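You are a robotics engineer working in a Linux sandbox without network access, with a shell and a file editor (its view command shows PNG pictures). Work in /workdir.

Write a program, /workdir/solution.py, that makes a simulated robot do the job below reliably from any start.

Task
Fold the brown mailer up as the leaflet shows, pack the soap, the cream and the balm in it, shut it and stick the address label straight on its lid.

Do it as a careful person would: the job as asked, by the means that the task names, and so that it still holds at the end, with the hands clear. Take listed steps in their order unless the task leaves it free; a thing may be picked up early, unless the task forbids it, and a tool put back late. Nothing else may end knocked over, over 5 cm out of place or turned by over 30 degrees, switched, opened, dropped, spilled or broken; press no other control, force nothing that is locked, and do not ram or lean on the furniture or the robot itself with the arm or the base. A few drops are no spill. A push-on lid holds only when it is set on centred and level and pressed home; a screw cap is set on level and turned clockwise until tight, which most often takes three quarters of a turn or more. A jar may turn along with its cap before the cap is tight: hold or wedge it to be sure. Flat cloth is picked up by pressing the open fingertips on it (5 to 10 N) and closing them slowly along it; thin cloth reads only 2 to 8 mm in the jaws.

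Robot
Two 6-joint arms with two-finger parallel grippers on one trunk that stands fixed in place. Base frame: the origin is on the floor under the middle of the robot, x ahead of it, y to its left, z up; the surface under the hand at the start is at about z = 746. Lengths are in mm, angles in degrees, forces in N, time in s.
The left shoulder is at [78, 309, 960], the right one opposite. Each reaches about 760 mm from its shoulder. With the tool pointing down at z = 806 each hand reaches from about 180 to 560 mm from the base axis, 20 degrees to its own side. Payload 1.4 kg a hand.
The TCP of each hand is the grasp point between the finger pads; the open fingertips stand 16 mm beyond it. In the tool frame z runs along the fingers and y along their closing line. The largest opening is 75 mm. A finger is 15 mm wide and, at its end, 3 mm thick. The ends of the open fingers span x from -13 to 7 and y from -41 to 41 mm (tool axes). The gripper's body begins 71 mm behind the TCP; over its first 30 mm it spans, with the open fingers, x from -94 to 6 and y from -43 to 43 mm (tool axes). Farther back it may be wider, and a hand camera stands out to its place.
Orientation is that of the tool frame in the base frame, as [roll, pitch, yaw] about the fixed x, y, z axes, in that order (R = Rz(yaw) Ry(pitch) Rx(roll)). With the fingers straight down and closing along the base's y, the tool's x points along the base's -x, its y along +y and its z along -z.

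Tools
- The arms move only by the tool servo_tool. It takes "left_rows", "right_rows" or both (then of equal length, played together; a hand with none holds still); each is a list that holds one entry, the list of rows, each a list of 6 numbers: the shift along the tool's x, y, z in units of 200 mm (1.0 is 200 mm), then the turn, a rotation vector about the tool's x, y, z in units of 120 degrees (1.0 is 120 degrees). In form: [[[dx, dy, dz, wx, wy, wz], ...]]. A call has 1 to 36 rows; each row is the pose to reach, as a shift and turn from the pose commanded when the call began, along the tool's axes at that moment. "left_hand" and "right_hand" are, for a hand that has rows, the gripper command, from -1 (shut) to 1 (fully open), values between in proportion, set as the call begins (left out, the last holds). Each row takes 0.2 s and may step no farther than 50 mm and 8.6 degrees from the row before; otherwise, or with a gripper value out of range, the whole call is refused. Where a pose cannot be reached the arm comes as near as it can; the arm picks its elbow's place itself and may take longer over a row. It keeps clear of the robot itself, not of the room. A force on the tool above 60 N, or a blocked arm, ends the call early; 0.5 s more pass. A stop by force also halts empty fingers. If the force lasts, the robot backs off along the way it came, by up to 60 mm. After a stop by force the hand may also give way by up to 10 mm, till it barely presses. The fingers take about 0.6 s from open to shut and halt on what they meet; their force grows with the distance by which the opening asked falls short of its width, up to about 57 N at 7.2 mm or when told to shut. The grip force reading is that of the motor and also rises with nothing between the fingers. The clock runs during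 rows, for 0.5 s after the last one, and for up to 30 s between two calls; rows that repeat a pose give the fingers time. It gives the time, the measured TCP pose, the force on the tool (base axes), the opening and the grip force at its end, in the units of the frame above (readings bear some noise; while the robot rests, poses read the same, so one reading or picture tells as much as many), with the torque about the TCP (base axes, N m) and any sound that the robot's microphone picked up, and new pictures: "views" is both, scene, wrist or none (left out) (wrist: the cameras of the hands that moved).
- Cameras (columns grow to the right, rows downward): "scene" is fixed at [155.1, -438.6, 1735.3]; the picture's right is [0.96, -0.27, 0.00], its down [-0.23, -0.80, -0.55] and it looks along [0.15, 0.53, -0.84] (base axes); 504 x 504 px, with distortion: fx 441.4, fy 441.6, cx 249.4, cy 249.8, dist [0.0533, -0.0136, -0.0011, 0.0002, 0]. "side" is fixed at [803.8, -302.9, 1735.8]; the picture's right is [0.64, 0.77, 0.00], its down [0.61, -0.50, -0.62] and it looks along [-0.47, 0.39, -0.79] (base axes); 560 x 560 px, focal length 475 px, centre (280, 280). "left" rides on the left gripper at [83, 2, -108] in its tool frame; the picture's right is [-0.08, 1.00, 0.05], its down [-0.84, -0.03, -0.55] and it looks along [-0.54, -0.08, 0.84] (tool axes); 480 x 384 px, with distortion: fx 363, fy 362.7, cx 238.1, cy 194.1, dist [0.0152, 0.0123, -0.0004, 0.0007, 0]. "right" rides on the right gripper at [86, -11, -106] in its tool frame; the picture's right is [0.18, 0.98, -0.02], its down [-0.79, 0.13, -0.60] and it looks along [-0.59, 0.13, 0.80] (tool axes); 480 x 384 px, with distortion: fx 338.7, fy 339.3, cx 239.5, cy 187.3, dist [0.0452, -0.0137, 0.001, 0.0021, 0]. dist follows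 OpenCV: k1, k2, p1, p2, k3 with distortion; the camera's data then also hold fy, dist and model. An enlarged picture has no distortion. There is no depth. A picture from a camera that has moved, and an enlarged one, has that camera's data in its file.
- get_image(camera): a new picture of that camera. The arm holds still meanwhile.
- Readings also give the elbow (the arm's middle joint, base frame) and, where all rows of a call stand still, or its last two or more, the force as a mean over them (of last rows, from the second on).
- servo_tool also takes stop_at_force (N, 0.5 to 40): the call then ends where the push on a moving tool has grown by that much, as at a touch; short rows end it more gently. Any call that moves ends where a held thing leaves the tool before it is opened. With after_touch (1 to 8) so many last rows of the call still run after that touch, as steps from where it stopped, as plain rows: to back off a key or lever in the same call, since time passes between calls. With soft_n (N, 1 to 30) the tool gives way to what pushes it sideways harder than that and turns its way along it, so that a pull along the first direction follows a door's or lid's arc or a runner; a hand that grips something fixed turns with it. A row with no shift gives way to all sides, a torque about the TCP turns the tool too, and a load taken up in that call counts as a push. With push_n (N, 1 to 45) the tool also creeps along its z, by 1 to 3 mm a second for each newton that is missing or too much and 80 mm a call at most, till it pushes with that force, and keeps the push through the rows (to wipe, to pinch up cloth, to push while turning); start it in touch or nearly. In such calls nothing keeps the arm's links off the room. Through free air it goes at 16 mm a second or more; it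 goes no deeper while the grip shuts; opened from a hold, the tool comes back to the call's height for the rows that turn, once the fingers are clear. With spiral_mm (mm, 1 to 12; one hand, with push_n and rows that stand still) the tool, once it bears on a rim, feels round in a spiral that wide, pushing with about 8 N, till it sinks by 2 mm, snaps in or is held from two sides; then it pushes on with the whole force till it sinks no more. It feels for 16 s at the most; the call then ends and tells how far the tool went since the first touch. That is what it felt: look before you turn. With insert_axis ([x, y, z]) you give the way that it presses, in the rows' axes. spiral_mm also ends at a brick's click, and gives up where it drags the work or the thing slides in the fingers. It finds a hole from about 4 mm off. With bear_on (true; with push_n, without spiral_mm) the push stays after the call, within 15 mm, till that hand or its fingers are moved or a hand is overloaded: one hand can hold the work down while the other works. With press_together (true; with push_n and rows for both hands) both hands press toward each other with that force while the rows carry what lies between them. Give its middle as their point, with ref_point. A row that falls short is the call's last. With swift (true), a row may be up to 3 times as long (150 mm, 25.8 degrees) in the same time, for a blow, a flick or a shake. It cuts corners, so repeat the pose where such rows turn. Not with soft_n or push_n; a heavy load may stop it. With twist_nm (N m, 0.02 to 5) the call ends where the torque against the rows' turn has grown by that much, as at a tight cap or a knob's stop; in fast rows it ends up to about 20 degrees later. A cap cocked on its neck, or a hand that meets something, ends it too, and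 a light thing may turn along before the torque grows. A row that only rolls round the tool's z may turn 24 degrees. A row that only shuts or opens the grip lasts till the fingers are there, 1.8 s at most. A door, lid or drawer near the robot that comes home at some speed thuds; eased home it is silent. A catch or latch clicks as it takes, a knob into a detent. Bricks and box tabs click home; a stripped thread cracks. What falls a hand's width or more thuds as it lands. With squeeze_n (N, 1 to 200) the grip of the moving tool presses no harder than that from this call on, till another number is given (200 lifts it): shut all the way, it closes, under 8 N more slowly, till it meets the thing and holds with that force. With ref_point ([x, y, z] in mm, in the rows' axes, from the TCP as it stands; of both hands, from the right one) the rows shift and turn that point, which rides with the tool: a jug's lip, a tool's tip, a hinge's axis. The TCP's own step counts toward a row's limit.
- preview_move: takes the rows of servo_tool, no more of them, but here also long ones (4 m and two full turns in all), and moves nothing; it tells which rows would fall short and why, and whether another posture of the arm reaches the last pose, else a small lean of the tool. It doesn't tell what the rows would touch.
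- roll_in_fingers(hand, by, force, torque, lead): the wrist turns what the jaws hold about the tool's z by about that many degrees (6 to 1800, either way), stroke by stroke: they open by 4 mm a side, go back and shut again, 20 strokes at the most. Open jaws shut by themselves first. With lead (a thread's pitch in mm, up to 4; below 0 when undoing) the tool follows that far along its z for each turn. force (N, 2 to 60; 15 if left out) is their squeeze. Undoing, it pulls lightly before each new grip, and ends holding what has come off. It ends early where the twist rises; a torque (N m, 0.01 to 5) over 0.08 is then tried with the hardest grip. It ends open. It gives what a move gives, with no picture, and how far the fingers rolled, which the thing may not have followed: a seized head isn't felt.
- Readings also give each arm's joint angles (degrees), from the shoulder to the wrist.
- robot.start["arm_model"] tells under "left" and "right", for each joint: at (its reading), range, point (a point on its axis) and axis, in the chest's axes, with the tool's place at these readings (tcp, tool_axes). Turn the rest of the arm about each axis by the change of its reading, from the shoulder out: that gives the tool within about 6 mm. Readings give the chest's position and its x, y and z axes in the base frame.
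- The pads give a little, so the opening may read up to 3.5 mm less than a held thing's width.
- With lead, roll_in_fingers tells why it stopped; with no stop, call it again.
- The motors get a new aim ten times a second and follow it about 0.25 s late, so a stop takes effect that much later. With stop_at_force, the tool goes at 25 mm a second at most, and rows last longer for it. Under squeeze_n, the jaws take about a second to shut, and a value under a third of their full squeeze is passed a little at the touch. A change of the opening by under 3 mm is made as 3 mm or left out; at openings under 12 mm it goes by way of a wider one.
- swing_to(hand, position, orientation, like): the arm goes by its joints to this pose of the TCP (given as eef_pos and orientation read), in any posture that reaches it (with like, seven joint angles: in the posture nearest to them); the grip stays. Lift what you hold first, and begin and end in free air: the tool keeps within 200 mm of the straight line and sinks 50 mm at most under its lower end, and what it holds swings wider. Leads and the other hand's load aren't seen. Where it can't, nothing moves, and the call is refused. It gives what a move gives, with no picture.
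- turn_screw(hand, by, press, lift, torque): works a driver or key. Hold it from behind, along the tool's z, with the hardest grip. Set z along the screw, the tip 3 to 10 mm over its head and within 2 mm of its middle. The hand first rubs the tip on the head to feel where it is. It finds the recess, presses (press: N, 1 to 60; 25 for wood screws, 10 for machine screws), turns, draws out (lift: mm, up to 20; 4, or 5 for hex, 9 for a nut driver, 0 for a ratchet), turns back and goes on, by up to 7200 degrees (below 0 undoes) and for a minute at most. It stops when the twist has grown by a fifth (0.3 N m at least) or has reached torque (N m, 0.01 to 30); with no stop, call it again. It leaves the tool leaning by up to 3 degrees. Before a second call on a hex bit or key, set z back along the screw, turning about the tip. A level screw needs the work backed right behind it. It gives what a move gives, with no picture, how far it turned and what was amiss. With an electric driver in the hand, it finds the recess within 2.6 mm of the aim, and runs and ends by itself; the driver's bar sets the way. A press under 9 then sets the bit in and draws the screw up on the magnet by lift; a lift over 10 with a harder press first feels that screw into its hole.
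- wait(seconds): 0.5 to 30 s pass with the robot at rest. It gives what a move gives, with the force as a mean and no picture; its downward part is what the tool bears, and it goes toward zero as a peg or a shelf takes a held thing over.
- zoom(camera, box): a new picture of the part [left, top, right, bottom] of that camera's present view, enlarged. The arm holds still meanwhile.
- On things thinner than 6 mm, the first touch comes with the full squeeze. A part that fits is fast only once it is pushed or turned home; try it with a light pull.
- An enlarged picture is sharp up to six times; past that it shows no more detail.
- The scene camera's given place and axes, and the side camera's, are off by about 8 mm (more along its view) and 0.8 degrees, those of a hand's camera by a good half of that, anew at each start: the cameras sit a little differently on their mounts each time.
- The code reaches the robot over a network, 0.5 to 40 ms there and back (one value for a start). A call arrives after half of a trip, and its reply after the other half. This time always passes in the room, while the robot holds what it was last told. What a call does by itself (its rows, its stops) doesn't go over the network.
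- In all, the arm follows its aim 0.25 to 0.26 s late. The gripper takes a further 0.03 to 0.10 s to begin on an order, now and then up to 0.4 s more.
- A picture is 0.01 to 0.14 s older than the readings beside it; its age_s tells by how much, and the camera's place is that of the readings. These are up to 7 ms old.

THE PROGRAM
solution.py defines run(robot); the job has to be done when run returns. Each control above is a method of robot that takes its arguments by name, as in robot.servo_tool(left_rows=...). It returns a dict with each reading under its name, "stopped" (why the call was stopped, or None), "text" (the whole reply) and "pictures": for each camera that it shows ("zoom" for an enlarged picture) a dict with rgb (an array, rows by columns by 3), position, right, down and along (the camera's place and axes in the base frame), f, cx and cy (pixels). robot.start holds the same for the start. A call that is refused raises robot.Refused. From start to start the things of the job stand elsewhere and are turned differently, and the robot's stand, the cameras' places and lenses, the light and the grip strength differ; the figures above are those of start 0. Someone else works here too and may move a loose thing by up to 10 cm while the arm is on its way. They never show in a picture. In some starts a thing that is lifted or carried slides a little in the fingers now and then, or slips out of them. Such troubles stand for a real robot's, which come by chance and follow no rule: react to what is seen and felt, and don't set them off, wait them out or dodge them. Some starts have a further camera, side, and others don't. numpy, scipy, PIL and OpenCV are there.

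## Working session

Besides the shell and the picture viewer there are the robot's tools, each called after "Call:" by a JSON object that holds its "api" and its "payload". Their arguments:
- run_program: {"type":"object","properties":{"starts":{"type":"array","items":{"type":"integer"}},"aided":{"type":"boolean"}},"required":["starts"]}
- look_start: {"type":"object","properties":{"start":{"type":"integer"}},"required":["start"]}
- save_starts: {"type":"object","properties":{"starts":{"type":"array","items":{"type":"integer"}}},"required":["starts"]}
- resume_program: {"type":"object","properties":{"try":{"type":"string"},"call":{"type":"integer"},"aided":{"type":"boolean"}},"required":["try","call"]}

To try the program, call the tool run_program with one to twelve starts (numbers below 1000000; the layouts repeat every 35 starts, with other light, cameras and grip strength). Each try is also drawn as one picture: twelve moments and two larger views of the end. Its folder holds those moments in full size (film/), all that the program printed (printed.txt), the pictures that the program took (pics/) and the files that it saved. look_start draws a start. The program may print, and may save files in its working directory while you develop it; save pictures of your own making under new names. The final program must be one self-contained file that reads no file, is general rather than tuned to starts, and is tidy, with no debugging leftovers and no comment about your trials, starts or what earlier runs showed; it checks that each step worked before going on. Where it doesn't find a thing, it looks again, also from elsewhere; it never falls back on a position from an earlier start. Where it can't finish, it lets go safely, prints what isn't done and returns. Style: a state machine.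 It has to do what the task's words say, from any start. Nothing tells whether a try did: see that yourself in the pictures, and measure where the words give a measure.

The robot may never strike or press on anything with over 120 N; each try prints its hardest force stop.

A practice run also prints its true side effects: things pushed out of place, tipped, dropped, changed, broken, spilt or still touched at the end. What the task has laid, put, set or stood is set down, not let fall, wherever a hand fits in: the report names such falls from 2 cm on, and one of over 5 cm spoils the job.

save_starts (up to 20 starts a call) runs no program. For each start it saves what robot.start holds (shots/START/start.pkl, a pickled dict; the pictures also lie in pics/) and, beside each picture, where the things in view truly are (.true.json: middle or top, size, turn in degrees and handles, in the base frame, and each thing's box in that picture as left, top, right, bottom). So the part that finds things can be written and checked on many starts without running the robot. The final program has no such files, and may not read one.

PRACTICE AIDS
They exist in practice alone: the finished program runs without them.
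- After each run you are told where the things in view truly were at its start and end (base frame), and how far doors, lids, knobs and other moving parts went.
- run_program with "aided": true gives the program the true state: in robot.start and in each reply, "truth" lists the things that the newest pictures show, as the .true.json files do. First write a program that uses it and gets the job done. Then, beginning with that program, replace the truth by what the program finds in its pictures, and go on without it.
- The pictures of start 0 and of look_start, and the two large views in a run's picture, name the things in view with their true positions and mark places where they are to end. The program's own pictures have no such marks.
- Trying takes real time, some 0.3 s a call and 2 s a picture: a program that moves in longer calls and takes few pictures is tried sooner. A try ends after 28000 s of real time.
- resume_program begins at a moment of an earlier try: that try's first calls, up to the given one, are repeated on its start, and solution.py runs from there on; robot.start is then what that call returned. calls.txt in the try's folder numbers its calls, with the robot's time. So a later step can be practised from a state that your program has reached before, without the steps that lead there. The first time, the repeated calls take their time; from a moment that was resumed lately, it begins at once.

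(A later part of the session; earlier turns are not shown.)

```bash
cd /workdir; sed -i 's/        self.obstacles = {}/        self.obstacles = {"stand": (placed(30, 0, 0, 845 - self.rig.table), vec(150, 430, 40))}/' src/e_survey.py
cat > exp/e2.py <<'E'
def main(robot):
    job=revive(Bench,robot); rig=job.rig
    job.obstacles = {"stand": (placed(30, 0, 0, 845 - rig.table), vec(150, 430, 40))}
    M=job.place
    def T(p,R): return M@tip_pose(p,R)
    def st(tag,h):
        a=job.arms[h]; note(tag,h,'goal',apply(inv(M)@a.goal,TIP),'is',apply(inv(M),a.tip),'F',a.force,tr())
    R=leaning(70,30,180)
    job.go('left',T((30,60,25),R),then=[T((30,60,3-22),R)]); st('hold','left')
    h='right'; R=leaning(-90,20,-90)
    R=rot(EY,-5)@R
    def arc(r,a): return T((-DEPTH-r*math.cos(math.radians(a)),-60,r*math.sin(math.radians(a))),R)
    job.go(h,shifted(arc(72,0),25*EZ),then=[shifted(arc(72,0),-1*EZ)]); st('down',h)
    rig.picture(h)
    rig.line(h,[arc(60,0)],20); st('in',h)
    for a in (4,10,20,30,45,60):
        rig.line(h,[arc(60,a)],25); st(a,h)
        if a in(10,45): snap(job,120,at=(-80,-40,20)); rig.picture(h)
    rig.line(h,[arc(80,60)],50); st('off',h)
    for k in range(2):
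        rig.call('wait',seconds=1.5); st('wait',h)
    snap(job); rig.picture(h)
    checkpoint(job,'flip1')
E
cat > tools/show.py <<'E'
"""show.py [run] [-c cols] [-s scale] [-n from to] [-k cams]: contact sheet of a run's pictures"""
import sys,glob,pickle,cv2,numpy as np,argparse
sys.path.insert(0,'/workdir/tools')
from sheet import sheet
p=argparse.ArgumentParser(); p.add_argument('run',nargs='?'); p.add_argument('-c',type=int,default=3); p.add_argument('-s',type=int,default=420); p.add_argument('-n',type=int,nargs=2,default=(0,99999)); p.add_argument('-i',type=int,nargs='*'); p.add_argument('-k',default='')
a=p.parse_args()
run=sorted(glob.glob('/workdir/runs/'+(a.run or '')+'*'))[-1]
ims=[]
for e in pickle.load(open(run+'/log.pkl','rb')):
    for c,pic in e['reply'].get('pictures',{}).items():
        if a.n[0]<=e['n']<=a.n[1] and (not a.k or c in a.k) and (not a.i or e['n'] in a.i):
            im=pic['rgb']; k=a.s/im.shape[1]; im=cv2.resize((255*np.clip(im/np.percentile(im,99.5),0,1)**.75).astype(np.uint8),None,fx=k,fy=k,interpolation=cv2.INTER_AREA if k<1 else cv2.INTER_CUBIC)
            cv2.putText(im,'%d %s'%(e['n'],c),(4,16),0,.5,(0,255,255),1); ims.append(im)
print(run,len(ims)); sheet(ims,min(a.c,len(ims)),'/workdir/view/a.png')
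E
python3 tools/build.py exp/e2.py runs/006_start31/ck_59.pkl && python3 tools/mock.py 31 | cut -c1-150 | tail -3
```

```text
[81 18s] == CHECKPOINT flip1 TRUE 
[81 18s] wall 0 cpu 1
```

Call:
{"api": "resume_program", "payload": {"try": "006_start31", "call": 59, "aided": true}}

```text
start 31: the program ran to its end; ended at 98 s after 22 calls; force stops 0; side effects: order is still touched; picture: runs/007_start31/film.png
truly, at the start (base frame, mm): brown mailer middle [376.0, -38.0, 746.0], turned -91.0 degrees; soap middle [579.0, 367.0, 759.0], turned -118.0 degrees; brown mailer inside top [380.0, -38.0, 747.0], turned -91.0 degrees; cream middle [484.0, 358.0, 760.0], turned 49.0 degrees; balm middle [420.0, 368.0, 759.0], turned -140.0 degrees; address label middle [374.0, -398.0, 819.0], turned -81.0 degrees; label feeder middle [399.0, -394.0, 782.0], turned -81.0 degrees; teal t-shirt middle [297.0, -599.0, 781.0], its own corners (two of the hem, then the upper outer ends) [[291.0, -678.0, 746.0], [285.0, -605.0, 746.0], [393.0, -556.0, 745.0], [210.0, -647.0, 745.0]], the middle of its top edge [315.0, -516.0, 749.0], 19% lying open; brown mailer right inner wall middle [374.0, -237.0, 746.0], turned to 0.0 degrees (shut 90.0, open 0.0); brown mailer right wall top middle [374.0, -203.0, 746.0], turned to 0.0 degrees (shut 90.0, open 0.0); washcloth middle [508.0, -575.0, 766.0], its own corners [[493.0, -622.0, 747.0], [571.0, -539.0, 747.0], [474.0, -552.0, 784.0], [410.0, -638.0, 747.0]], 28% lying open; brown mailer right front ear middle [288.0, -157.0, 746.0], turned to -0.0 degrees (shut 90.0, open 0.0); brown mailer right outer wall middle [375.0, -168.0, 746.0], turned to -0.0 degrees (shut 90.0, open 0.0); order board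 middle [484.0, 379.0, 747.0], turned -88.0 degrees; brown mailer right back ear middle [462.0, -159.0, 746.0], turned to 0.0 degrees (shut 90.0, open 0.0); left drawer of the table middle [431.0, 290.0, 649.0], slid to 0.0 (shut 0.0, open 310.0)
truly, at the end (base frame, mm): brown mailer middle [377.0, -42.0, 746.0], turned -91.0 degrees; soap middle [579.0, 367.0, 759.0], turned -118.0 degrees; brown mailer inside top [381.0, -43.0, 747.0], turned -91.0 degrees; cream middle [484.0, 358.0, 760.0], turned 49.0 degrees; balm middle [420.0, 368.0, 759.0], turned -140.0 degrees; address label middle [374.0, -398.0, 819.0], turned -81.0 degrees; brown mailer left outer wall middle [378.0, 88.0, 746.0], turned to 0.0 degrees (shut 90.0, open 0.0); brown mailer left back ear middle [465.0, 77.0, 746.0], turned to 0.0 degrees (shut 90.0, open 0.0); brown mailer back wall middle [465.0, -43.0, 746.0], turned to -0.0 degrees (shut 90.0, open 0.0); brown mailer right front ear middle [289.0, -161.0, 746.0], turned to 0.0 degrees (shut 90.0, open 0.0); brown mailer front wall middle [289.0, -42.0, 746.0], turned to 0.0 degrees (shut 90.0, open 0.0); brown mailer left wall top middle [379.0, 122.0, 746.0], turned to -0.0 degrees (shut 90.0, open 0.0); brown mailer left front ear middle [292.0, 78.0, 746.0], turned to -0.0 degrees (shut 90.0, open 0.0); brown mailer left inner wall middle [379.0, 157.0, 746.0], turned to -0.0 degrees (shut 90.0, open 0.0); brown mailer right outer wall middle [376.0, -172.0, 746.0], turned to -0.0 degrees (shut 90.0, open 0.0); brown mailer left lid wing middle [553.0, 66.0, 746.0], turned to 0.0 degrees (shut 90.0, open 0.0)
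truly, parts that move: brown mailer right inner wall turns from 90 (shut) to 0 (open) degrees: 0 at the start, 0 to 0 on the way, 0 at the end; brown mailer right wall top turns from 90 (shut) to 0 (open) degrees: 0 at the start, 0 to 0 on the way, 0 at the end; brown mailer right front ear turns from 90 (shut) to 0 (open) degrees: -0 at the start, -0 to -0 on the way, 0 at the end; brown mailer right outer wall turns from 90 (shut) to 0 (open) degrees: -0 at the start, -0 to -0 on the way, -0 at the end; brown mailer right back ear turns from 90 (shut) to 0 (open) degrees: 0 at the start, 0 to 0 on the way, 0 at the end; left drawer of the table slides from 0 (shut) to 310 (open) mm: 0 at the start, 0 to 0 on the way, 0 at the end; brown mailer left inner wall turns from 90 (shut) to 0 (open) degrees: 0 at the start, 0 to 0 on the way, -0 at the end; brown mailer left outer wall turns from 90 (shut) to 0 (open) degrees: -0 at the start, -0 to -0 on the way, 0 at the end
```

```bash
cd /workdir; cat $(tools/last)/notes.txt; python3 tools/show.py
```

```text
[60 79s] hold left goal [-133.8  470.4  217.2] is [-132.7  471.9  214.7] F [-0.8  0.3 -0.3] TRUE box[377, -42, 746] yaw-1 tilt0
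[61 85s] down right goal [-126.8 -390.3  213.4] is [-125.6 -389.6  210.6] F [-1.8  3.2 -2.3] TRUE box[377, -42, 746] yaw-1 tilt0
[63 86s] in right goal [-126.8 -390.3  213.4] is [-125.6 -389.6  210.6] F [-1.8  3.2 -2.3] TRUE box[377, -42, 746] yaw-1 tilt0
[64 87s] 4 right goal [-126.8 -390.3  213.4] is [-125.6 -389.6  210.6] F [-1.8  3.2 -2.3] TRUE box[377, -42, 746] yaw-1 tilt0
[65 88s] 10 right goal [-126.8 -390.3  213.4] is [-125.6 -389.6  210.6] F [-1.8  3.2 -2.3] TRUE box[377, -42, 746] yaw-1 tilt0
[69 89s] 20 right goal [-126.8 -390.3  213.4] is [-125.6 -389.6  210.6] F [-1.8  3.2 -2.3] TRUE box[377, -42, 746] yaw-1 tilt0
[70 90s] 30 right goal [-126.8 -390.3  213.4] is [-125.6 -389.6  210.6] F [-1.8  3.2 -2.3] TRUE box[377, -42, 746] yaw-1 tilt0
[71 91s] 45 right goal [-126.8 -390.3  213.4] is [-125.6 -389.6  210.6] F [-1.8  3.2 -2.3] TRUE box[377, -42, 746] yaw-1 tilt0
[75 93s] 60 right goal [-126.8 -390.3  213.4] is [-125.6 -389.6  210.6] F [-1.8  3.2 -2.3] TRUE box[377, -42, 746] yaw-1 tilt0
[76 94s] off right goal [-126.8 -390.3  213.4] is [-125.6 -389.6  210.6] F [-1.8  3.2 -2.3] TRUE box[377, -42, 746] yaw-1 tilt0
[77 96s] wait right goal [-126.8 -390.3  213.4] is [-125.6 -389.6  210.6] F [-1.8  3.2 -2.3] TRUE box[377, -42, 746] yaw-1 tilt0
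[78 98s] wait right goal [-126.8 -390.3  213.4] is [-125.6 -389.6  210.6] F [-1.8  3.2 -2.3] TRUE box[377, -42, 746] yaw-1 tilt0
[81 98s] == CHECKPOINT flip1 TRUE box[377, -42, 746] yaw-1 tilt0
[81 98s] wall 30 cpu 1
/workdir/runs/007_start31 10
```

View /workdir/view/a.png

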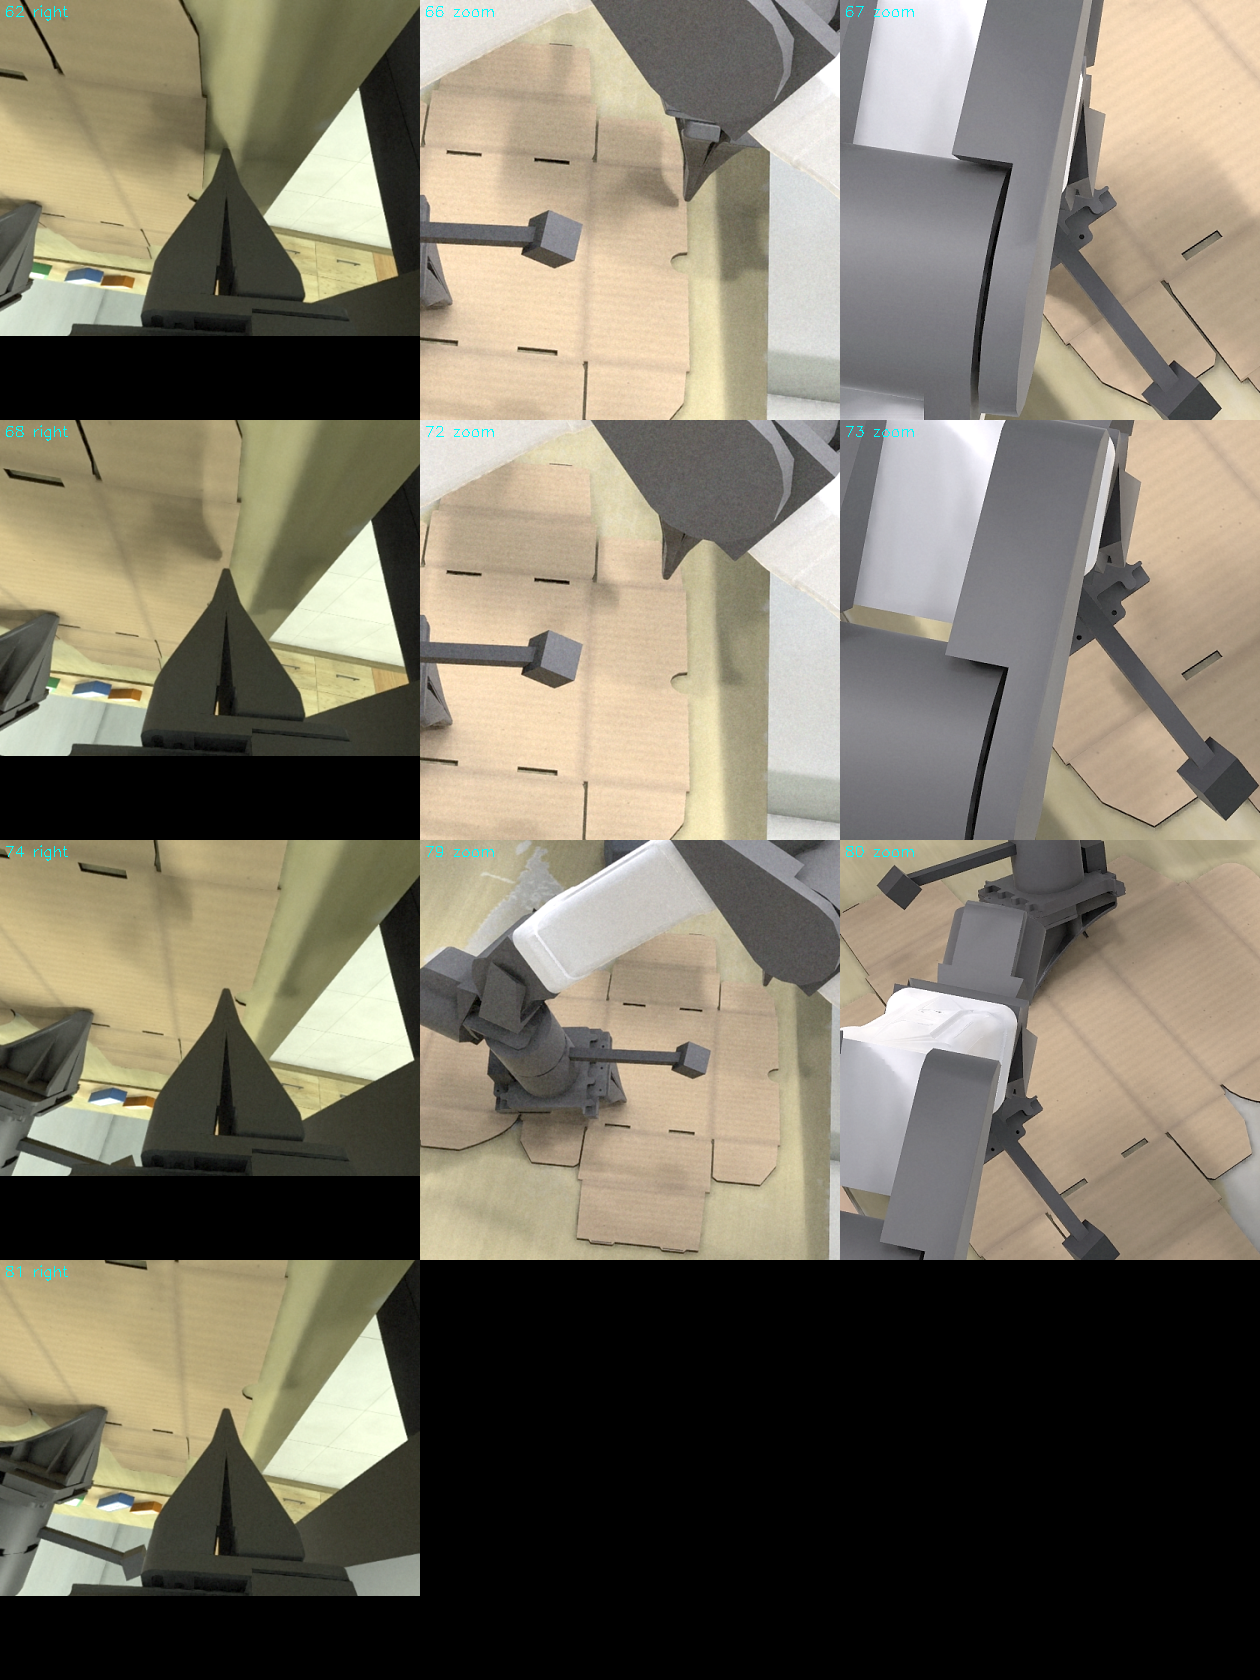

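```bash
cd /workdir && ls -la . src exp tools runs && wc -l src/*.py
```

```text
.:
total 112
drwxr-xr-x 10 agent agent  4096 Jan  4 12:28 .
drwxr-xr-x 22 root  root   4096 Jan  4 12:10 ..
drwxr-xr-x  2 agent agent  4096 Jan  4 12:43 exp
drwxr-xr-x  2 agent agent  4096 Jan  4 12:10 pics
drwxr-xr-x  9 agent agent  4096 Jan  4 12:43 runs
drwxr-xr-x 37 agent agent  4096 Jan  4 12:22 shots
-rw-r--r--  1 agent agent 69301 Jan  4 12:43 solution.py
drwxr-xr-x  2 agent agent  4096 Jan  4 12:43 src
drwxr-xr-x  3 agent agent  4096 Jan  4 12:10 start0
drwxr-xr-x  2 agent agent  4096 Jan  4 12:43 tools
drwxr-xr-x  2 agent agent  4096 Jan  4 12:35 view

exp:
total 20
drwxr-xr-x  2 agent agent 4096 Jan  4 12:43 .
drwxr-xr-x 10 agent agent 4096 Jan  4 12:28 ..
-rw-r--r--  1 agent agent 2724 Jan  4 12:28 calib.py
-rw-r--r--  1 agent agent  711 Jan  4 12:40 e1.py
-rw-r--r--  1 agent agent 1057 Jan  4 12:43 e2.py

runs:
total 36
drwxr-xr-x  9 agent agent 4096 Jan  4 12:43 .
drwxr-xr-x 10 agent agent 4096 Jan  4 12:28 ..
drwxr-xr-x  4 agent agent 4096 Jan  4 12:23 003_start0
drwxr-xr-x  4 agent agent 4096 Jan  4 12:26 004_start0
drwxr-xr-x  4 agent agent 4096 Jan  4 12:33 005_start0
drwxr-xr-x  4 agent agent 4096 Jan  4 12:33 005_start26
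drwxr-xr-x  4 agent agent 4096 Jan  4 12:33 005_start6
drwxr-xr-x  4 agent agent 4096 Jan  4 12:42 006_start31
drwxr-xr-x  4 agent agent 4096 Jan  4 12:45 007_start31

src:
total 64
drwxr-xr-x  2 agent agent  4096 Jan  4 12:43 .
drwxr-xr-x 10 agent agent  4096 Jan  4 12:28 ..
-rw-r--r--  1 agent agent  5607 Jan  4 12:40 a_kin.py
-rw-r--r--  1 agent agent 15207 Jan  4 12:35 b_card.py
-rw-r--r--  1 agent agent 12971 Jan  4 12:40 c_rig.py
-rw-r--r--  1 agent agent  2881 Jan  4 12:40 d_plan.py
-rw-r--r--  1 agent agent  7691 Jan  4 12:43 e_survey.py
-rw-r--r--  1 agent agent  3703 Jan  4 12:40 z_dev.py

tools:
total 68
drwxr-xr-x  2 agent agent 4096 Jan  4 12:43 .
drwxr-xr-x 10 agent agent 4096 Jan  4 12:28 ..
-rw-r--r--  1 agent agent  493 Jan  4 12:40 build.py
-rw-r--r--  1 agent agent  997 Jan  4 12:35 dev.py
-rwxr-xr-x  1 agent agent   51 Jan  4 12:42 last
-rw-r--r--  1 agent agent 1844 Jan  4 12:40 mock.py
-rw-r--r--  1 agent agent 1632 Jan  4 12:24 rect0.py
-rw-r--r--  1 agent agent  501 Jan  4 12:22 sheet.py
-rw-r--r--  1 agent agent 1127 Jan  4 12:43 show.py
-rw-r--r--  1 agent agent  765 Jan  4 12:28 t1.py
-rw-r--r--  1 agent agent 1209 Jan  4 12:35 t2.py
-rw-r--r--  1 agent agent 2551 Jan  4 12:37 t3.py
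-rw-r--r--  1 agent agent 1454 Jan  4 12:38 t4.py
-rw-r--r--  1 agent agent  556 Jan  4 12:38 t5.py
-rw-r--r--  1 agent agent  783 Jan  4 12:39 t6.py
-rw-r--r--  1 agent agent  792 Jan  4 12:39 t7.py
-rw-r--r--  1 agent agent  844 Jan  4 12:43 t8.py
  150 src/a_kin.py
  306 src/b_card.py
  276 src/c_rig.py
   60 src/d_plan.py
  148 src/e_survey.py
   63 src/z_dev.py
 1003 total
```

```bash
cd /workdir && cat src/a_kin.py src/b_card.py
```

```text
import math

import cv2
import numpy as np
from scipy import ndimage
from scipy.optimize import least_squares
from scipy.spatial.transform import Rotation

HANDS = ("left", "right")
JOINTS = [0, 1, 3, 4, 5, 6]
EX, EY, EZ = np.eye(3)
DOWN = np.diag([-1.0, 1.0, -1.0])


# ---------------------------------------------------------------- geometry

def vec(*a):
    return np.array(a, float)


def unit(v):
    return v / np.linalg.norm(v, axis=-1, keepdims=True)


def rot(axis, deg):
    x, y, z = axis
    k = np.array([[0, -z, y], [z, 0, -x], [-y, x, 0]], float)
    a = math.radians(deg)
    return np.eye(3) + math.sin(a) * k + (1 - math.cos(a)) * (k @ k)


def rotvec(w):
    n = math.sqrt(w[0] ** 2 + w[1] ** 2 + w[2] ** 2)
    return rot(np.asarray(w) / n, n) if n > 1e-12 else np.eye(3)


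def logrot(r):
    return Rotation.from_matrix(r).as_rotvec(degrees=True)


def frame(r=None, p=None):
    t = np.eye(4)
    if r is not None:
        t[:3, :3] = r
    if p is not None:
        t[:3, 3] = p
    return t


def inv(t):
    return frame(t[:3, :3].T, -t[:3, :3].T @ t[:3, 3])


def apply(t, pts):
    return np.asarray(pts, float) @ t[:3, :3].T + t[:3, 3]


def hinge(point, axis, deg):
    r = rot(axis, deg)
    return frame(r, point - r @ point)


def wrap(deg, period=360.0):
    return (deg + period / 2) % period - period / 2


def blend(a, b, s):
    w = logrot(a[:3, :3].T @ b[:3, :3])
    return frame(a[:3, :3] @ rotvec(w * s), a[:3, 3] + s * (b[:3, 3] - a[:3, 3]))


def gap(a, b):
    """Shift (mm) and turn (degrees), in base axes, that lead from pose a to pose b."""
    return np.r_[b[:3, 3] - a[:3, 3], logrot(b[:3, :3] @ a[:3, :3].T)]


def nudge(t, d):
    return frame(rotvec(d[3:]) @ t[:3, :3], t[:3, 3] + d[:3])


class Chain:
    """Forward and inverse kinematics of one arm, from the model that the robot gives."""

    def __init__(self, start, hand):
        m = start["arm_model"][hand]
        chest = frame(np.array(start["chest axes"], float).T, start["chest position"])
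        self.at = np.array(m["at"], float)[JOINTS]
        self.low, self.high = np.array(m["range"], float)[JOINTS].T
        self.points = apply(chest, np.array(m["point"], float)[JOINTS])
        self.axes = unit(np.array(m["axis"], float)[JOINTS] @ chest[:3, :3].T)
        tool = chest @ frame(np.array(m["tool_axes"], float).T, m["tcp"])
        self.tool = frame(Rotation.from_matrix(tool[:3, :3]).as_matrix(), tool[:3, 3])

    def links(self, q):
        t, points, axes = np.eye(4), [], []
        for p, a, d in zip(self.points, self.axes, q - self.at):
            points.append(t[:3, :3] @ p + t[:3, 3])
            axes.append(t[:3, :3] @ a)
            t = t @ hinge(p, a, d)
        return t @ self.tool, np.array(points), np.array(axes)

    def jacobian(self, q):
        t, points, axes = self.links(q)
        return t, np.vstack([np.cross(axes, t[:3, 3] - points).T * math.pi / 180, axes.T])

    def solve(self, target, q):
        """Joint angles nearest to the pose, and by how much (mm plus degrees) they miss it."""
        q = np.array(q, float)
        weight = vec(1, 1, 1, 3, 3, 3)
        for _ in range(60):
            t, jac = self.jacobian(q)
            err = gap(t, target)
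            if np.abs(err).max() < 0.01:
                break
            jac = jac * weight[:, None]
            step = np.linalg.solve(jac.T @ jac + 0.02 * np.eye(6), jac.T @ (err * weight))
            q = np.clip(q + step * min(1.0, 20 / np.abs(step).max()), self.low, self.high)
        return q, float(np.linalg.norm(err))

    def posture(self, poses):
        """Closed-form joint angles for many tool poses, with the places of elbow, forearm end and wrist."""
        base, shoulder, elbow, fore, pivot, _ = self.points
        upper, lower = np.linalg.norm(elbow - shoulder), np.linalg.norm(fore - elbow)
        centre = pivot + self.axes[4] * ((fore - pivot) @ self.axes[4])
        bend = math.degrees(math.acos((elbow - shoulder) @ (fore - elbow) / upper / lower)) - self.at[2]
        x, z = poses[..., :3, 0], poses[..., :3, 2]
        wrist = poses[..., :3, :3] @ apply(inv(self.tool), centre) + poses[..., :3, 3]
        out = unit((wrist - base) * vec(1, 1, 0))
        side = np.cross(EZ, out)
        lean = (z * side).sum(-1)
        link = unit(z - lean[..., None] * side)
        end = wrist - np.linalg.norm(centre - fore) * link
        root = base + out * np.hypot(*(shoulder - base)[:2]) + EZ * (shoulder - base)[2]
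        far = np.linalg.norm(end - root, axis=-1)
        lift = (np.arctan2(((end - root) * out).sum(-1), (end - root)[..., 2])
                - np.arccos(np.clip((upper ** 2 + far ** 2 - lower ** 2) / (2 * upper * far), -1, 1)))
        fold = np.degrees(np.arccos(np.clip((far ** 2 - upper ** 2 - lower ** 2) / (2 * upper * lower), -1, 1)))
        fold = np.where(fold > 8, fold - bend, -90)
        pitch = np.degrees(np.arctan2((link * out).sum(-1), link[..., 2]))
        rest = np.cross(side, link)
        roll = np.arctan2((x * np.cross(z, rest)).sum(-1), (x * rest).sum(-1))
        mirror = self.axes[0, 2]
        q = np.stack([mirror * np.degrees(np.arctan2(out[..., 1], out[..., 0])), np.degrees(lift), fold,
                      wrap(pitch - np.degrees(lift) - fold), 90 - mirror * np.degrees(np.arcsin(lean)),
                      mirror * np.degrees(roll)], -1)
        knee = root + upper * (np.sin(lift)[..., None] * out + np.cos(lift)[..., None] * EZ)
        return q, np.stack([root, knee, end, wrist, wrist - 62 * rest], -2)

    def margin(self, q):
        return np.minimum(q - self.low, self.high - q).min(-1)
from a_kin import *  # DEV


# ---------------------------------------------------------------- the mailer's shape
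# Mailer frame: origin on the table under the middle of the bottom, x toward the lid,
# y to the left, z up. Lengths are those of the die cut.

THICK = 3.0
MID = THICK / 2
DEPTH, WIDTH, HEIGHT = 56.5, 98.3, 63.0
LID_AT, TUCK_AT, TUCK_END = 119.4, 227.8, 284.4
EAR_AT, EAR_END = 95.0, 147.5
TOP_AT, INNER_AT, INNER_END = 161.4, 168.1, 229.5
WING_AT, WING_END = 86.7, 141.1
SIGN = {"left": 1, "right": -1}


class Panel:
    """A stiff part of the blank. Its rim lists (x, y, cut): cut marks the edge to the next corner."""

    def __init__(self, parent, point, axis, rim, holes=()):
        self.parent, self.point, self.axis = parent, vec(*point, MID), np.array(axis, float)
        self.outline = np.array([c[:2] for c in rim], float)
        places, normals = [], []
        for loop, way in [(rim, 1)] + [(hole, -1) for hole in holes]:
            xy = np.array([c[:2] for c in loop], float)
            nxt = np.roll(xy, -1, 0)
            way *= np.sign((xy[:, 0] * nxt[:, 1] - xy[:, 1] * nxt[:, 0]).sum())
            for a, b, corner in zip(xy, nxt, loop):
                length = np.linalg.norm(b - a)
                count = max(1, int((length - 3) / 4))
                if corner[2] and length > 4:
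                    for s in (np.arange(count) - (count - 1) / 2) * 4 / length + 0.5:
                        places.append([*(a + s * (b - a)), MID])
                        normals.append(way * vec(b[1] - a[1], a[0] - b[0], 0) / length)
        self.places, self.normals = np.reshape(places, (-1, 3)), np.reshape(normals, (-1, 3))
        self.corner = self.outline.min(0) - 2
        self.cover = np.zeros((np.ptp(self.outline, axis=0)[::-1] + 5).astype(int), np.uint8)
        cv2.fillPoly(self.cover, [np.round((self.outline - self.corner) * 8).astype(np.int32)], 1, shift=3)

    def covers(self, xy):
        i = np.clip(np.round(xy - self.corner), 0, np.array(self.cover.shape[::-1]) - 1).astype(int)
        return self.cover[i[..., 1], i[..., 0]] > 0


def die_cut():
    def both(half):
        back = [(x, -y, half[i - 1][2] if i else 0) for i, (x, y, _) in enumerate(half)]
        return half + back[::-1]

    slots = [[(a * 17.7, b * 89.6, 1), (a * 41.3, b * 89.6, 1), (a * 41.3, b * 94.1, 1), (a * 17.7, b * 94.1, 1)]
             for a in (1, -1) for b in (1, -1)]
    panels = {
        "bottom": Panel(None, (0, 0), EX, both([(-DEPTH, WIDTH, 0), (DEPTH, WIDTH, 0)]), slots),
        "front": Panel("bottom", (-DEPTH, 0), EY, both(
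            [(-DEPTH, 95.7, 0), (-119.1, 95.7, 1), (-119.1, 11, 1), (-113.6, 9.5, 1), (-109.6, 5.5, 1),
             (-108.1, 0.1, 1)])),
        "back": Panel("bottom", (DEPTH, 0), -EY, both([(DEPTH, 95.7, 0), (LID_AT, 95.7, 0)])),
        "lid": Panel("back", (LID_AT, 0), -EY, both(
            [(LID_AT, 87.7, 0), (220.7, 87.7, 1), (228.4, 87.7, 1), (228.4, 82.7, 0)])),
        "tuck": Panel("lid", (TUCK_AT, 0), -EY, both(
            [(TUCK_AT, 82.7, 1), (264.4, 82.7, 1), (272.1, 81.2, 1), (278.5, 76.8, 1), (282.9, 70.4, 1),
             (TUCK_END, 62.7, 1)])),
    }
    ear = [(59.4, EAR_AT, 1), (59.4, 144, 1), (62.6, EAR_END, 1), (101.3, EAR_END, 1), (115.1, 122.8, 1),
           (116.9, EAR_AT, 0)]
    for side, s in SIGN.items():
        for name, parent, at, rim in (
            ("outer", "bottom", WIDTH, [(-56.5, WIDTH, 1), (-57.7, 104, 1), (-57.7, 162.2, 0), (57.7, 162.2, 1),
                                        (57.7, 104, 1), (56.5, WIDTH, 0)]),
            ("top", side + " outer", TOP_AT, [(-53.7, TOP_AT, 1), (-53.6, INNER_AT, 0), (53.6, INNER_AT, 1),
                                              (53.7, TOP_AT, 0)]),
            ("inner", side + " top", INNER_AT, [
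                (-53.6, INNER_AT, 1), (-50.7, INNER_END, 1), (-40.5, INNER_END, 0), (-38.5, 232.5, 0),
                (-20.5, 232.5, 0), (-18.5, INNER_END, 1), (18.5, INNER_END, 0), (20.5, 232.5, 0), (38.5, 232.5, 0),
                (40.5, INNER_END, 1), (50.7, INNER_END, 1), (53.6, INNER_AT, 0)]),
            ("front ear", "front", EAR_AT, [(-x, y, cut) for x, y, cut in ear]),
            ("back ear", "back", EAR_AT, ear),
            ("wing", "lid", WING_AT, [(121.4, WING_AT, 1), (123.9, 98, 1), (130.6, 110, 1), (141.2, 122.2, 1),
                                      (153.7, 132.2, 1), (167.9, WING_END, 1), (202.9, WING_END, 1),
                                      (221.2, WING_AT, 0)]),
        ):
            panels[f"{side} {name}"] = Panel(parent, (0, s * at), s * EX, [(x, s * y, cut) for x, y, cut in rim])
    return panels


PANELS = die_cut()


def folded(angles):
    """Pose of each panel in the mailer frame for these fold angles."""
    poses = {}
    for name, p in PANELS.items():
        poses[name] = poses[p.parent] @ hinge(p.point, p.axis, angles.get(name, 0.0)) if p.parent else np.eye(4)
    return poses


def cut_edges(angles):
    """Points along all cut edges with their outward normals and their panels' normals."""
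    poses = folded(angles)
    places = np.vstack([apply(poses[n], p.places) for n, p in PANELS.items()])
    normals = np.vstack([p.normals @ poses[n][:3, :3].T for n, p in PANELS.items()])
    faces = np.vstack([np.tile(poses[n][:3, 2], (len(p.places), 1)) for n, p in PANELS.items()])
    return places, normals, faces


EDGE_OWNER = np.concatenate([[n] * len(p.places) for n, p in PANELS.items()])


def in_sight(angles, places, owners, eye):
    """Which points no other panel hides from the eye."""
    seen = np.ones(len(places), bool)
    for name, t in folded(angles).items():
        back = inv(t)
        a, b = apply(back, places), apply(back, eye)
        s = (MID - a[:, 2]) / (b[2] - a[:, 2] + 1e-9)
        cross = a + s[:, None] * (b - a)
        seen &= ~((s > 0) & (s < 1) & (np.abs(a[:, 2] - MID) > MID + 0.2) & (owners != name)
                  & PANELS[name].covers(cross[:, :2]))
    return seen


# ---------------------------------------------------------------- pictures

class View:
    """A picture with its camera."""

    def __init__(self, picture):
        self.rgb = np.asarray(picture["rgb"], np.uint8)
        axes = np.c_[picture["right"], picture["down"], picture["along"]]
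        self.pose = frame(Rotation.from_matrix(axes).as_matrix(), picture["position"])
        self.f = vec(picture["f"], picture.get("fy", picture["f"]))
        self.centre = vec(picture["cx"], picture["cy"]) - 0.5
        self.dist = np.array(picture.get("dist", np.zeros(5)), float)
        log = np.log(self.rgb.astype(np.float32) + 6)
        self.layers = np.dstack([np.log(self.rgb.astype(np.float32) @ np.float32([0.3, 0.59, 0.11]) + 6),
                                 log[..., 0] - log[..., 1], log[..., 1] - log[..., 2]])
        self.free = np.ones(self.rgb.shape[:2], np.float32)

    def distort(self, xy):
        k1, k2, p1, p2, k3 = self.dist
        x, y = xy[..., 0], xy[..., 1]
        r2 = np.minimum(x * x + y * y, 1.5)
        s = 1 + r2 * (k1 + r2 * (k2 + r2 * k3))
        return np.stack([x * s + 2 * p1 * x * y + p2 * (r2 + 2 * x * x),
                         y * s + p1 * (r2 + 2 * y * y) + 2 * p2 * x * y], -1)

    def project(self, pts, pose):
        c = apply(inv(pose), pts)
        xy = np.clip(c[..., :2] / np.maximum(c[..., 2:], 1e-3), -4, 4)
        return self.distort(xy) * self.f + self.centre

    def rays(self, px, pose):
        seen = (np.asarray(px, float) - self.centre) / self.f
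        xy = seen.copy()
        for _ in range(5):
            xy += seen - self.distort(xy)
        return np.concatenate([xy, np.ones_like(xy[..., :1])], -1) @ pose[:3, :3].T

    def on_plane(self, px, pose, z):
        d = self.rays(px, pose)
        return pose[:3, 3] + d * (z - pose[2, 3]) / d[..., 2:]


def sample(image, px):
    """The image's values at these pixels; zero outside."""
    flat = np.ascontiguousarray(px, np.float32).reshape(-1, px.shape[-2], 2)
    out = cv2.remap(image, flat, None, cv2.INTER_LINEAR, borderMode=cv2.BORDER_CONSTANT)
    return out.reshape(px.shape[:-1] + image.shape[2:])


def plan_grid(low, high, step, z):
    x, y = np.meshgrid(np.arange(low[0], high[0], step), np.arange(low[1], high[1], step))
    return np.dstack([x, y, np.full_like(x, z)])


def placed(x, y, yaw, z=0.0):
    return frame(rot(EZ, yaw), (x, y, z))


def search_blank(view, pose, reach, yaws, step):
    """Best place of the flat blank on the plane z = 0, within reach of the origin, and its score."""
    half = np.ceil((300 + np.asarray(reach)) / step) * step
    px = view.project(plan_grid(-half, half + 1, step, THICK), pose)
    coarse = max(0.5, 0.4 * step * view.f[0] / np.linalg.norm(pose[:3, 3]))
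    valid = cv2.erode((sample(view.free, px) > 0.99).astype(np.float32), np.ones((5, 5)))
    red = cv2.GaussianBlur(sample(cv2.GaussianBlur(view.layers[..., 1], (0, 0), coarse), px), (0, 0), 1.0)
    slope = np.dstack(np.gradient(red)[::-1])
    slope *= (valid / (np.linalg.norm(slope, axis=2) + 0.02))[..., None]
    dark = cv2.morphologyEx(view.layers[..., 0], cv2.MORPH_BLACKHAT, np.ones((7, 7)))
    dark = sample(cv2.GaussianBlur(np.clip(dark - 0.1, 0, 0.4), (0, 0), coarse), px) * valid
    dark = cv2.GaussianBlur(dark, (0, 0), 1.0) - cv2.GaussianBlur(dark, (0, 0), 4.0)
    field = np.dstack([slope, 5 * dark]).astype(np.float32)
    places, normals, _ = cut_edges({})
    size = int(np.ceil(300 / step))
    best = (-1.0, None)
    for yaw in yaws:
        r = rot(EZ, yaw)
        p, n = places @ r.T, normals @ r.T
        facing = (n * unit(pose[:3, 3] - p)).sum(1) > 0.1
        stencil = np.zeros((2 * size + 1, 2 * size + 1, 3), np.float32)
        i = np.round(p[:, :2] / step).astype(int) + size
        np.add.at(stencil, (i[:, 1], i[:, 0]), np.c_[-n[:, :2], facing])
        _, score, _, at = cv2.minMaxLoc(cv2.matchTemplate(field, stencil, cv2.TM_CCORR))
        if score > best[0]:
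            best = (score, placed(*((np.array(at) + size) * step - half), yaw))
    return best[1], best[0]


def profiles(view, px, across, reach):
    """The picture's layers along short lines through px, and whether each line is unobstructed."""
    offsets = np.arange(-reach, reach + 0.1, 0.5)
    line = px[:, None] + offsets[None, :, None] * across[:, None]
    along = across[:, None, ::-1] * vec(1, -1)
    values = sum(sample(view.layers, line + k * along) for k in (-1.5, 0, 1.5)) / 3
    return offsets, values, sample(view.free, line) > 0.99


def peaks(offsets, score, spread):
    """Sub-pixel place and height of the best peak in each row, nearer ones preferred."""
    top = (score >= np.roll(score, 1, 1)) & (score > np.roll(score, -1, 1))
    i = np.argmax(np.where(top, np.minimum(score, 2.5) * np.exp(-0.5 * (offsets / spread) ** 2), 0), 1)
    i = np.clip(i, 1, len(offsets) - 2)
    a, b, c = (score[np.arange(len(i)), i + k] for k in (-1, 0, 1))
    shift = np.clip(0.5 * (a - c) / np.minimum(a - 2 * b + c, -1e-9), -1, 1)
    return offsets[i] + 0.5 * shift, np.where(top[np.arange(len(i)), i] & (np.minimum(a, c) > 0), b, 0)


def match_edges(view, pose, angles, spread, only=None):
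    """Look for the mailer's cut edges near where they should show.

    Returns the edge points used, how far off their panel's middle plane each is taken,
    the search directions, the found pixels and a weight for each.
    """
    places, normals, faces = cut_edges(angles)
    sight = unit(pose[:3, 3] - places)
    side = np.sign((faces * sight).sum(1))
    px = view.project(places, pose)
    along = view.project(places + np.cross(faces, normals), pose) - px
    across = unit(along[:, ::-1] * vec(1, -1) + 1e-9)
    across *= np.sign(((view.project(places + normals, pose) - px) * across).sum(1))[:, None]
    width = np.abs(((view.project(places + THICK * faces, pose) - px) * across).sum(1))
    dark = ((normals * sight).sum(1) > 0) & (width > 0.5)
    lift = np.where(dark, 0, side * MID)
    px = view.project(places + lift[:, None] * faces, pose)
    use = (sample(view.free, px) > 0.99) & in_sight(angles, places, EDGE_OWNER, pose[:3, 3])
    use &= ~crowded(angles, places + 2.6 * normals)
    if only is not None:
        use &= np.isin(EDGE_OWNER, only)
    index = np.flatnonzero(use)
    if not len(index):
        return index, lift[index], across[index], px[index], lift[index]
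    px, across, width, dark = px[index], across[index], width[index], dark[index]
    margin = 0.5 * width.max() + 3
    offsets, values, free = profiles(view, px, across, np.ceil(2.5 * spread + margin))
    light = ndimage.gaussian_filter1d(values[..., 0], 1.2, axis=1)
    rise = np.gradient(light, axis=1)
    rows, cols = np.arange(len(px))[:, None], np.arange(len(offsets))[None]
    k = np.maximum(np.round(width), 2).astype(int)[:, None]
    before, after = -rise[rows, np.maximum(cols - k, 0)], rise[rows, np.minimum(cols + k, cols.max())]
    ridge = np.where(np.minimum(before, after) > 0, np.sqrt(np.abs(before * after)), 0) / 0.04
    step = -ndimage.gaussian_filter1d(values[..., 1], 2.5, axis=1, order=1) / 0.009
    score = np.where(dark[:, None], ridge, step) * ndimage.minimum_filter1d(free, 13, axis=1)
    score[:, np.abs(offsets) > 2.5 * spread + 0.6] = 0
    offset, height = peaks(offsets, score, spread)
    weight = np.clip(height - 0.4, 0, 1) * np.where(dark, 1.0, 0.5)
    return index, lift[index], across, px + offset[:, None] * across, weight


def crowded(angles, points):
    """Which points lie within some panel: an edge so close to another is no clear feature."""
    hit = np.zeros(len(points), bool)
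    for name, t in folded(angles).items():
        p = apply(inv(t), points)
        hit |= (np.abs(p[:, 2] - MID) < MID) & PANELS[name].covers(p[:, :2]) & (EDGE_OWNER != name)
    return hit


def refine(x, sigma, measure, spreads):
    """Robust Gauss-Newton fit. measure(x, spread) gives a residual function and weights."""
    x0, x = np.array(x, float), np.array(x, float)
    prior = 1 / np.asarray(sigma, float) ** 2
    for spread in spreads:
        residual, weight = measure(x, spread)
        r = residual(x)
        jac = np.stack([(residual(x + d) - r) / 0.02 for d in 0.02 * np.eye(len(x))], 1)
        step = np.zeros(len(x))
        for _ in range(6):
            w = weight / (1 + ((r + jac @ step) / (0.4 * spread)) ** 2) / (0.5 * spread) ** 2
            info = jac.T @ (jac * w[:, None])
            step = -np.linalg.solve(info + np.diag(prior), jac.T @ (w * r) + prior * (x - x0))
        x += step
    return x, info, residual(x), weight


def fit_camera(view, pose, angles, sigma, spreads, only=None):
    """The camera's pose in the mailer frame, with its information matrix and the edges' agreement."""
    def measure(x, spread):
        index, lift, across, found, weight = match_edges(view, nudge(pose, x), angles, spread, only)
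        places, _, faces = cut_edges(angles)
        pts = places[index] + lift[:, None] * faces[index]
        return (lambda y: ((view.project(pts, nudge(pose, y)) - found) * across).sum(1)), weight

    x, info, r, weight = refine(np.zeros(6), sigma, measure, spreads)
    good = int(((np.abs(r) < 1.2) & (weight > 0.1)).sum())
    return nudge(pose, x), info, good, good / max(len(r), 1)
```

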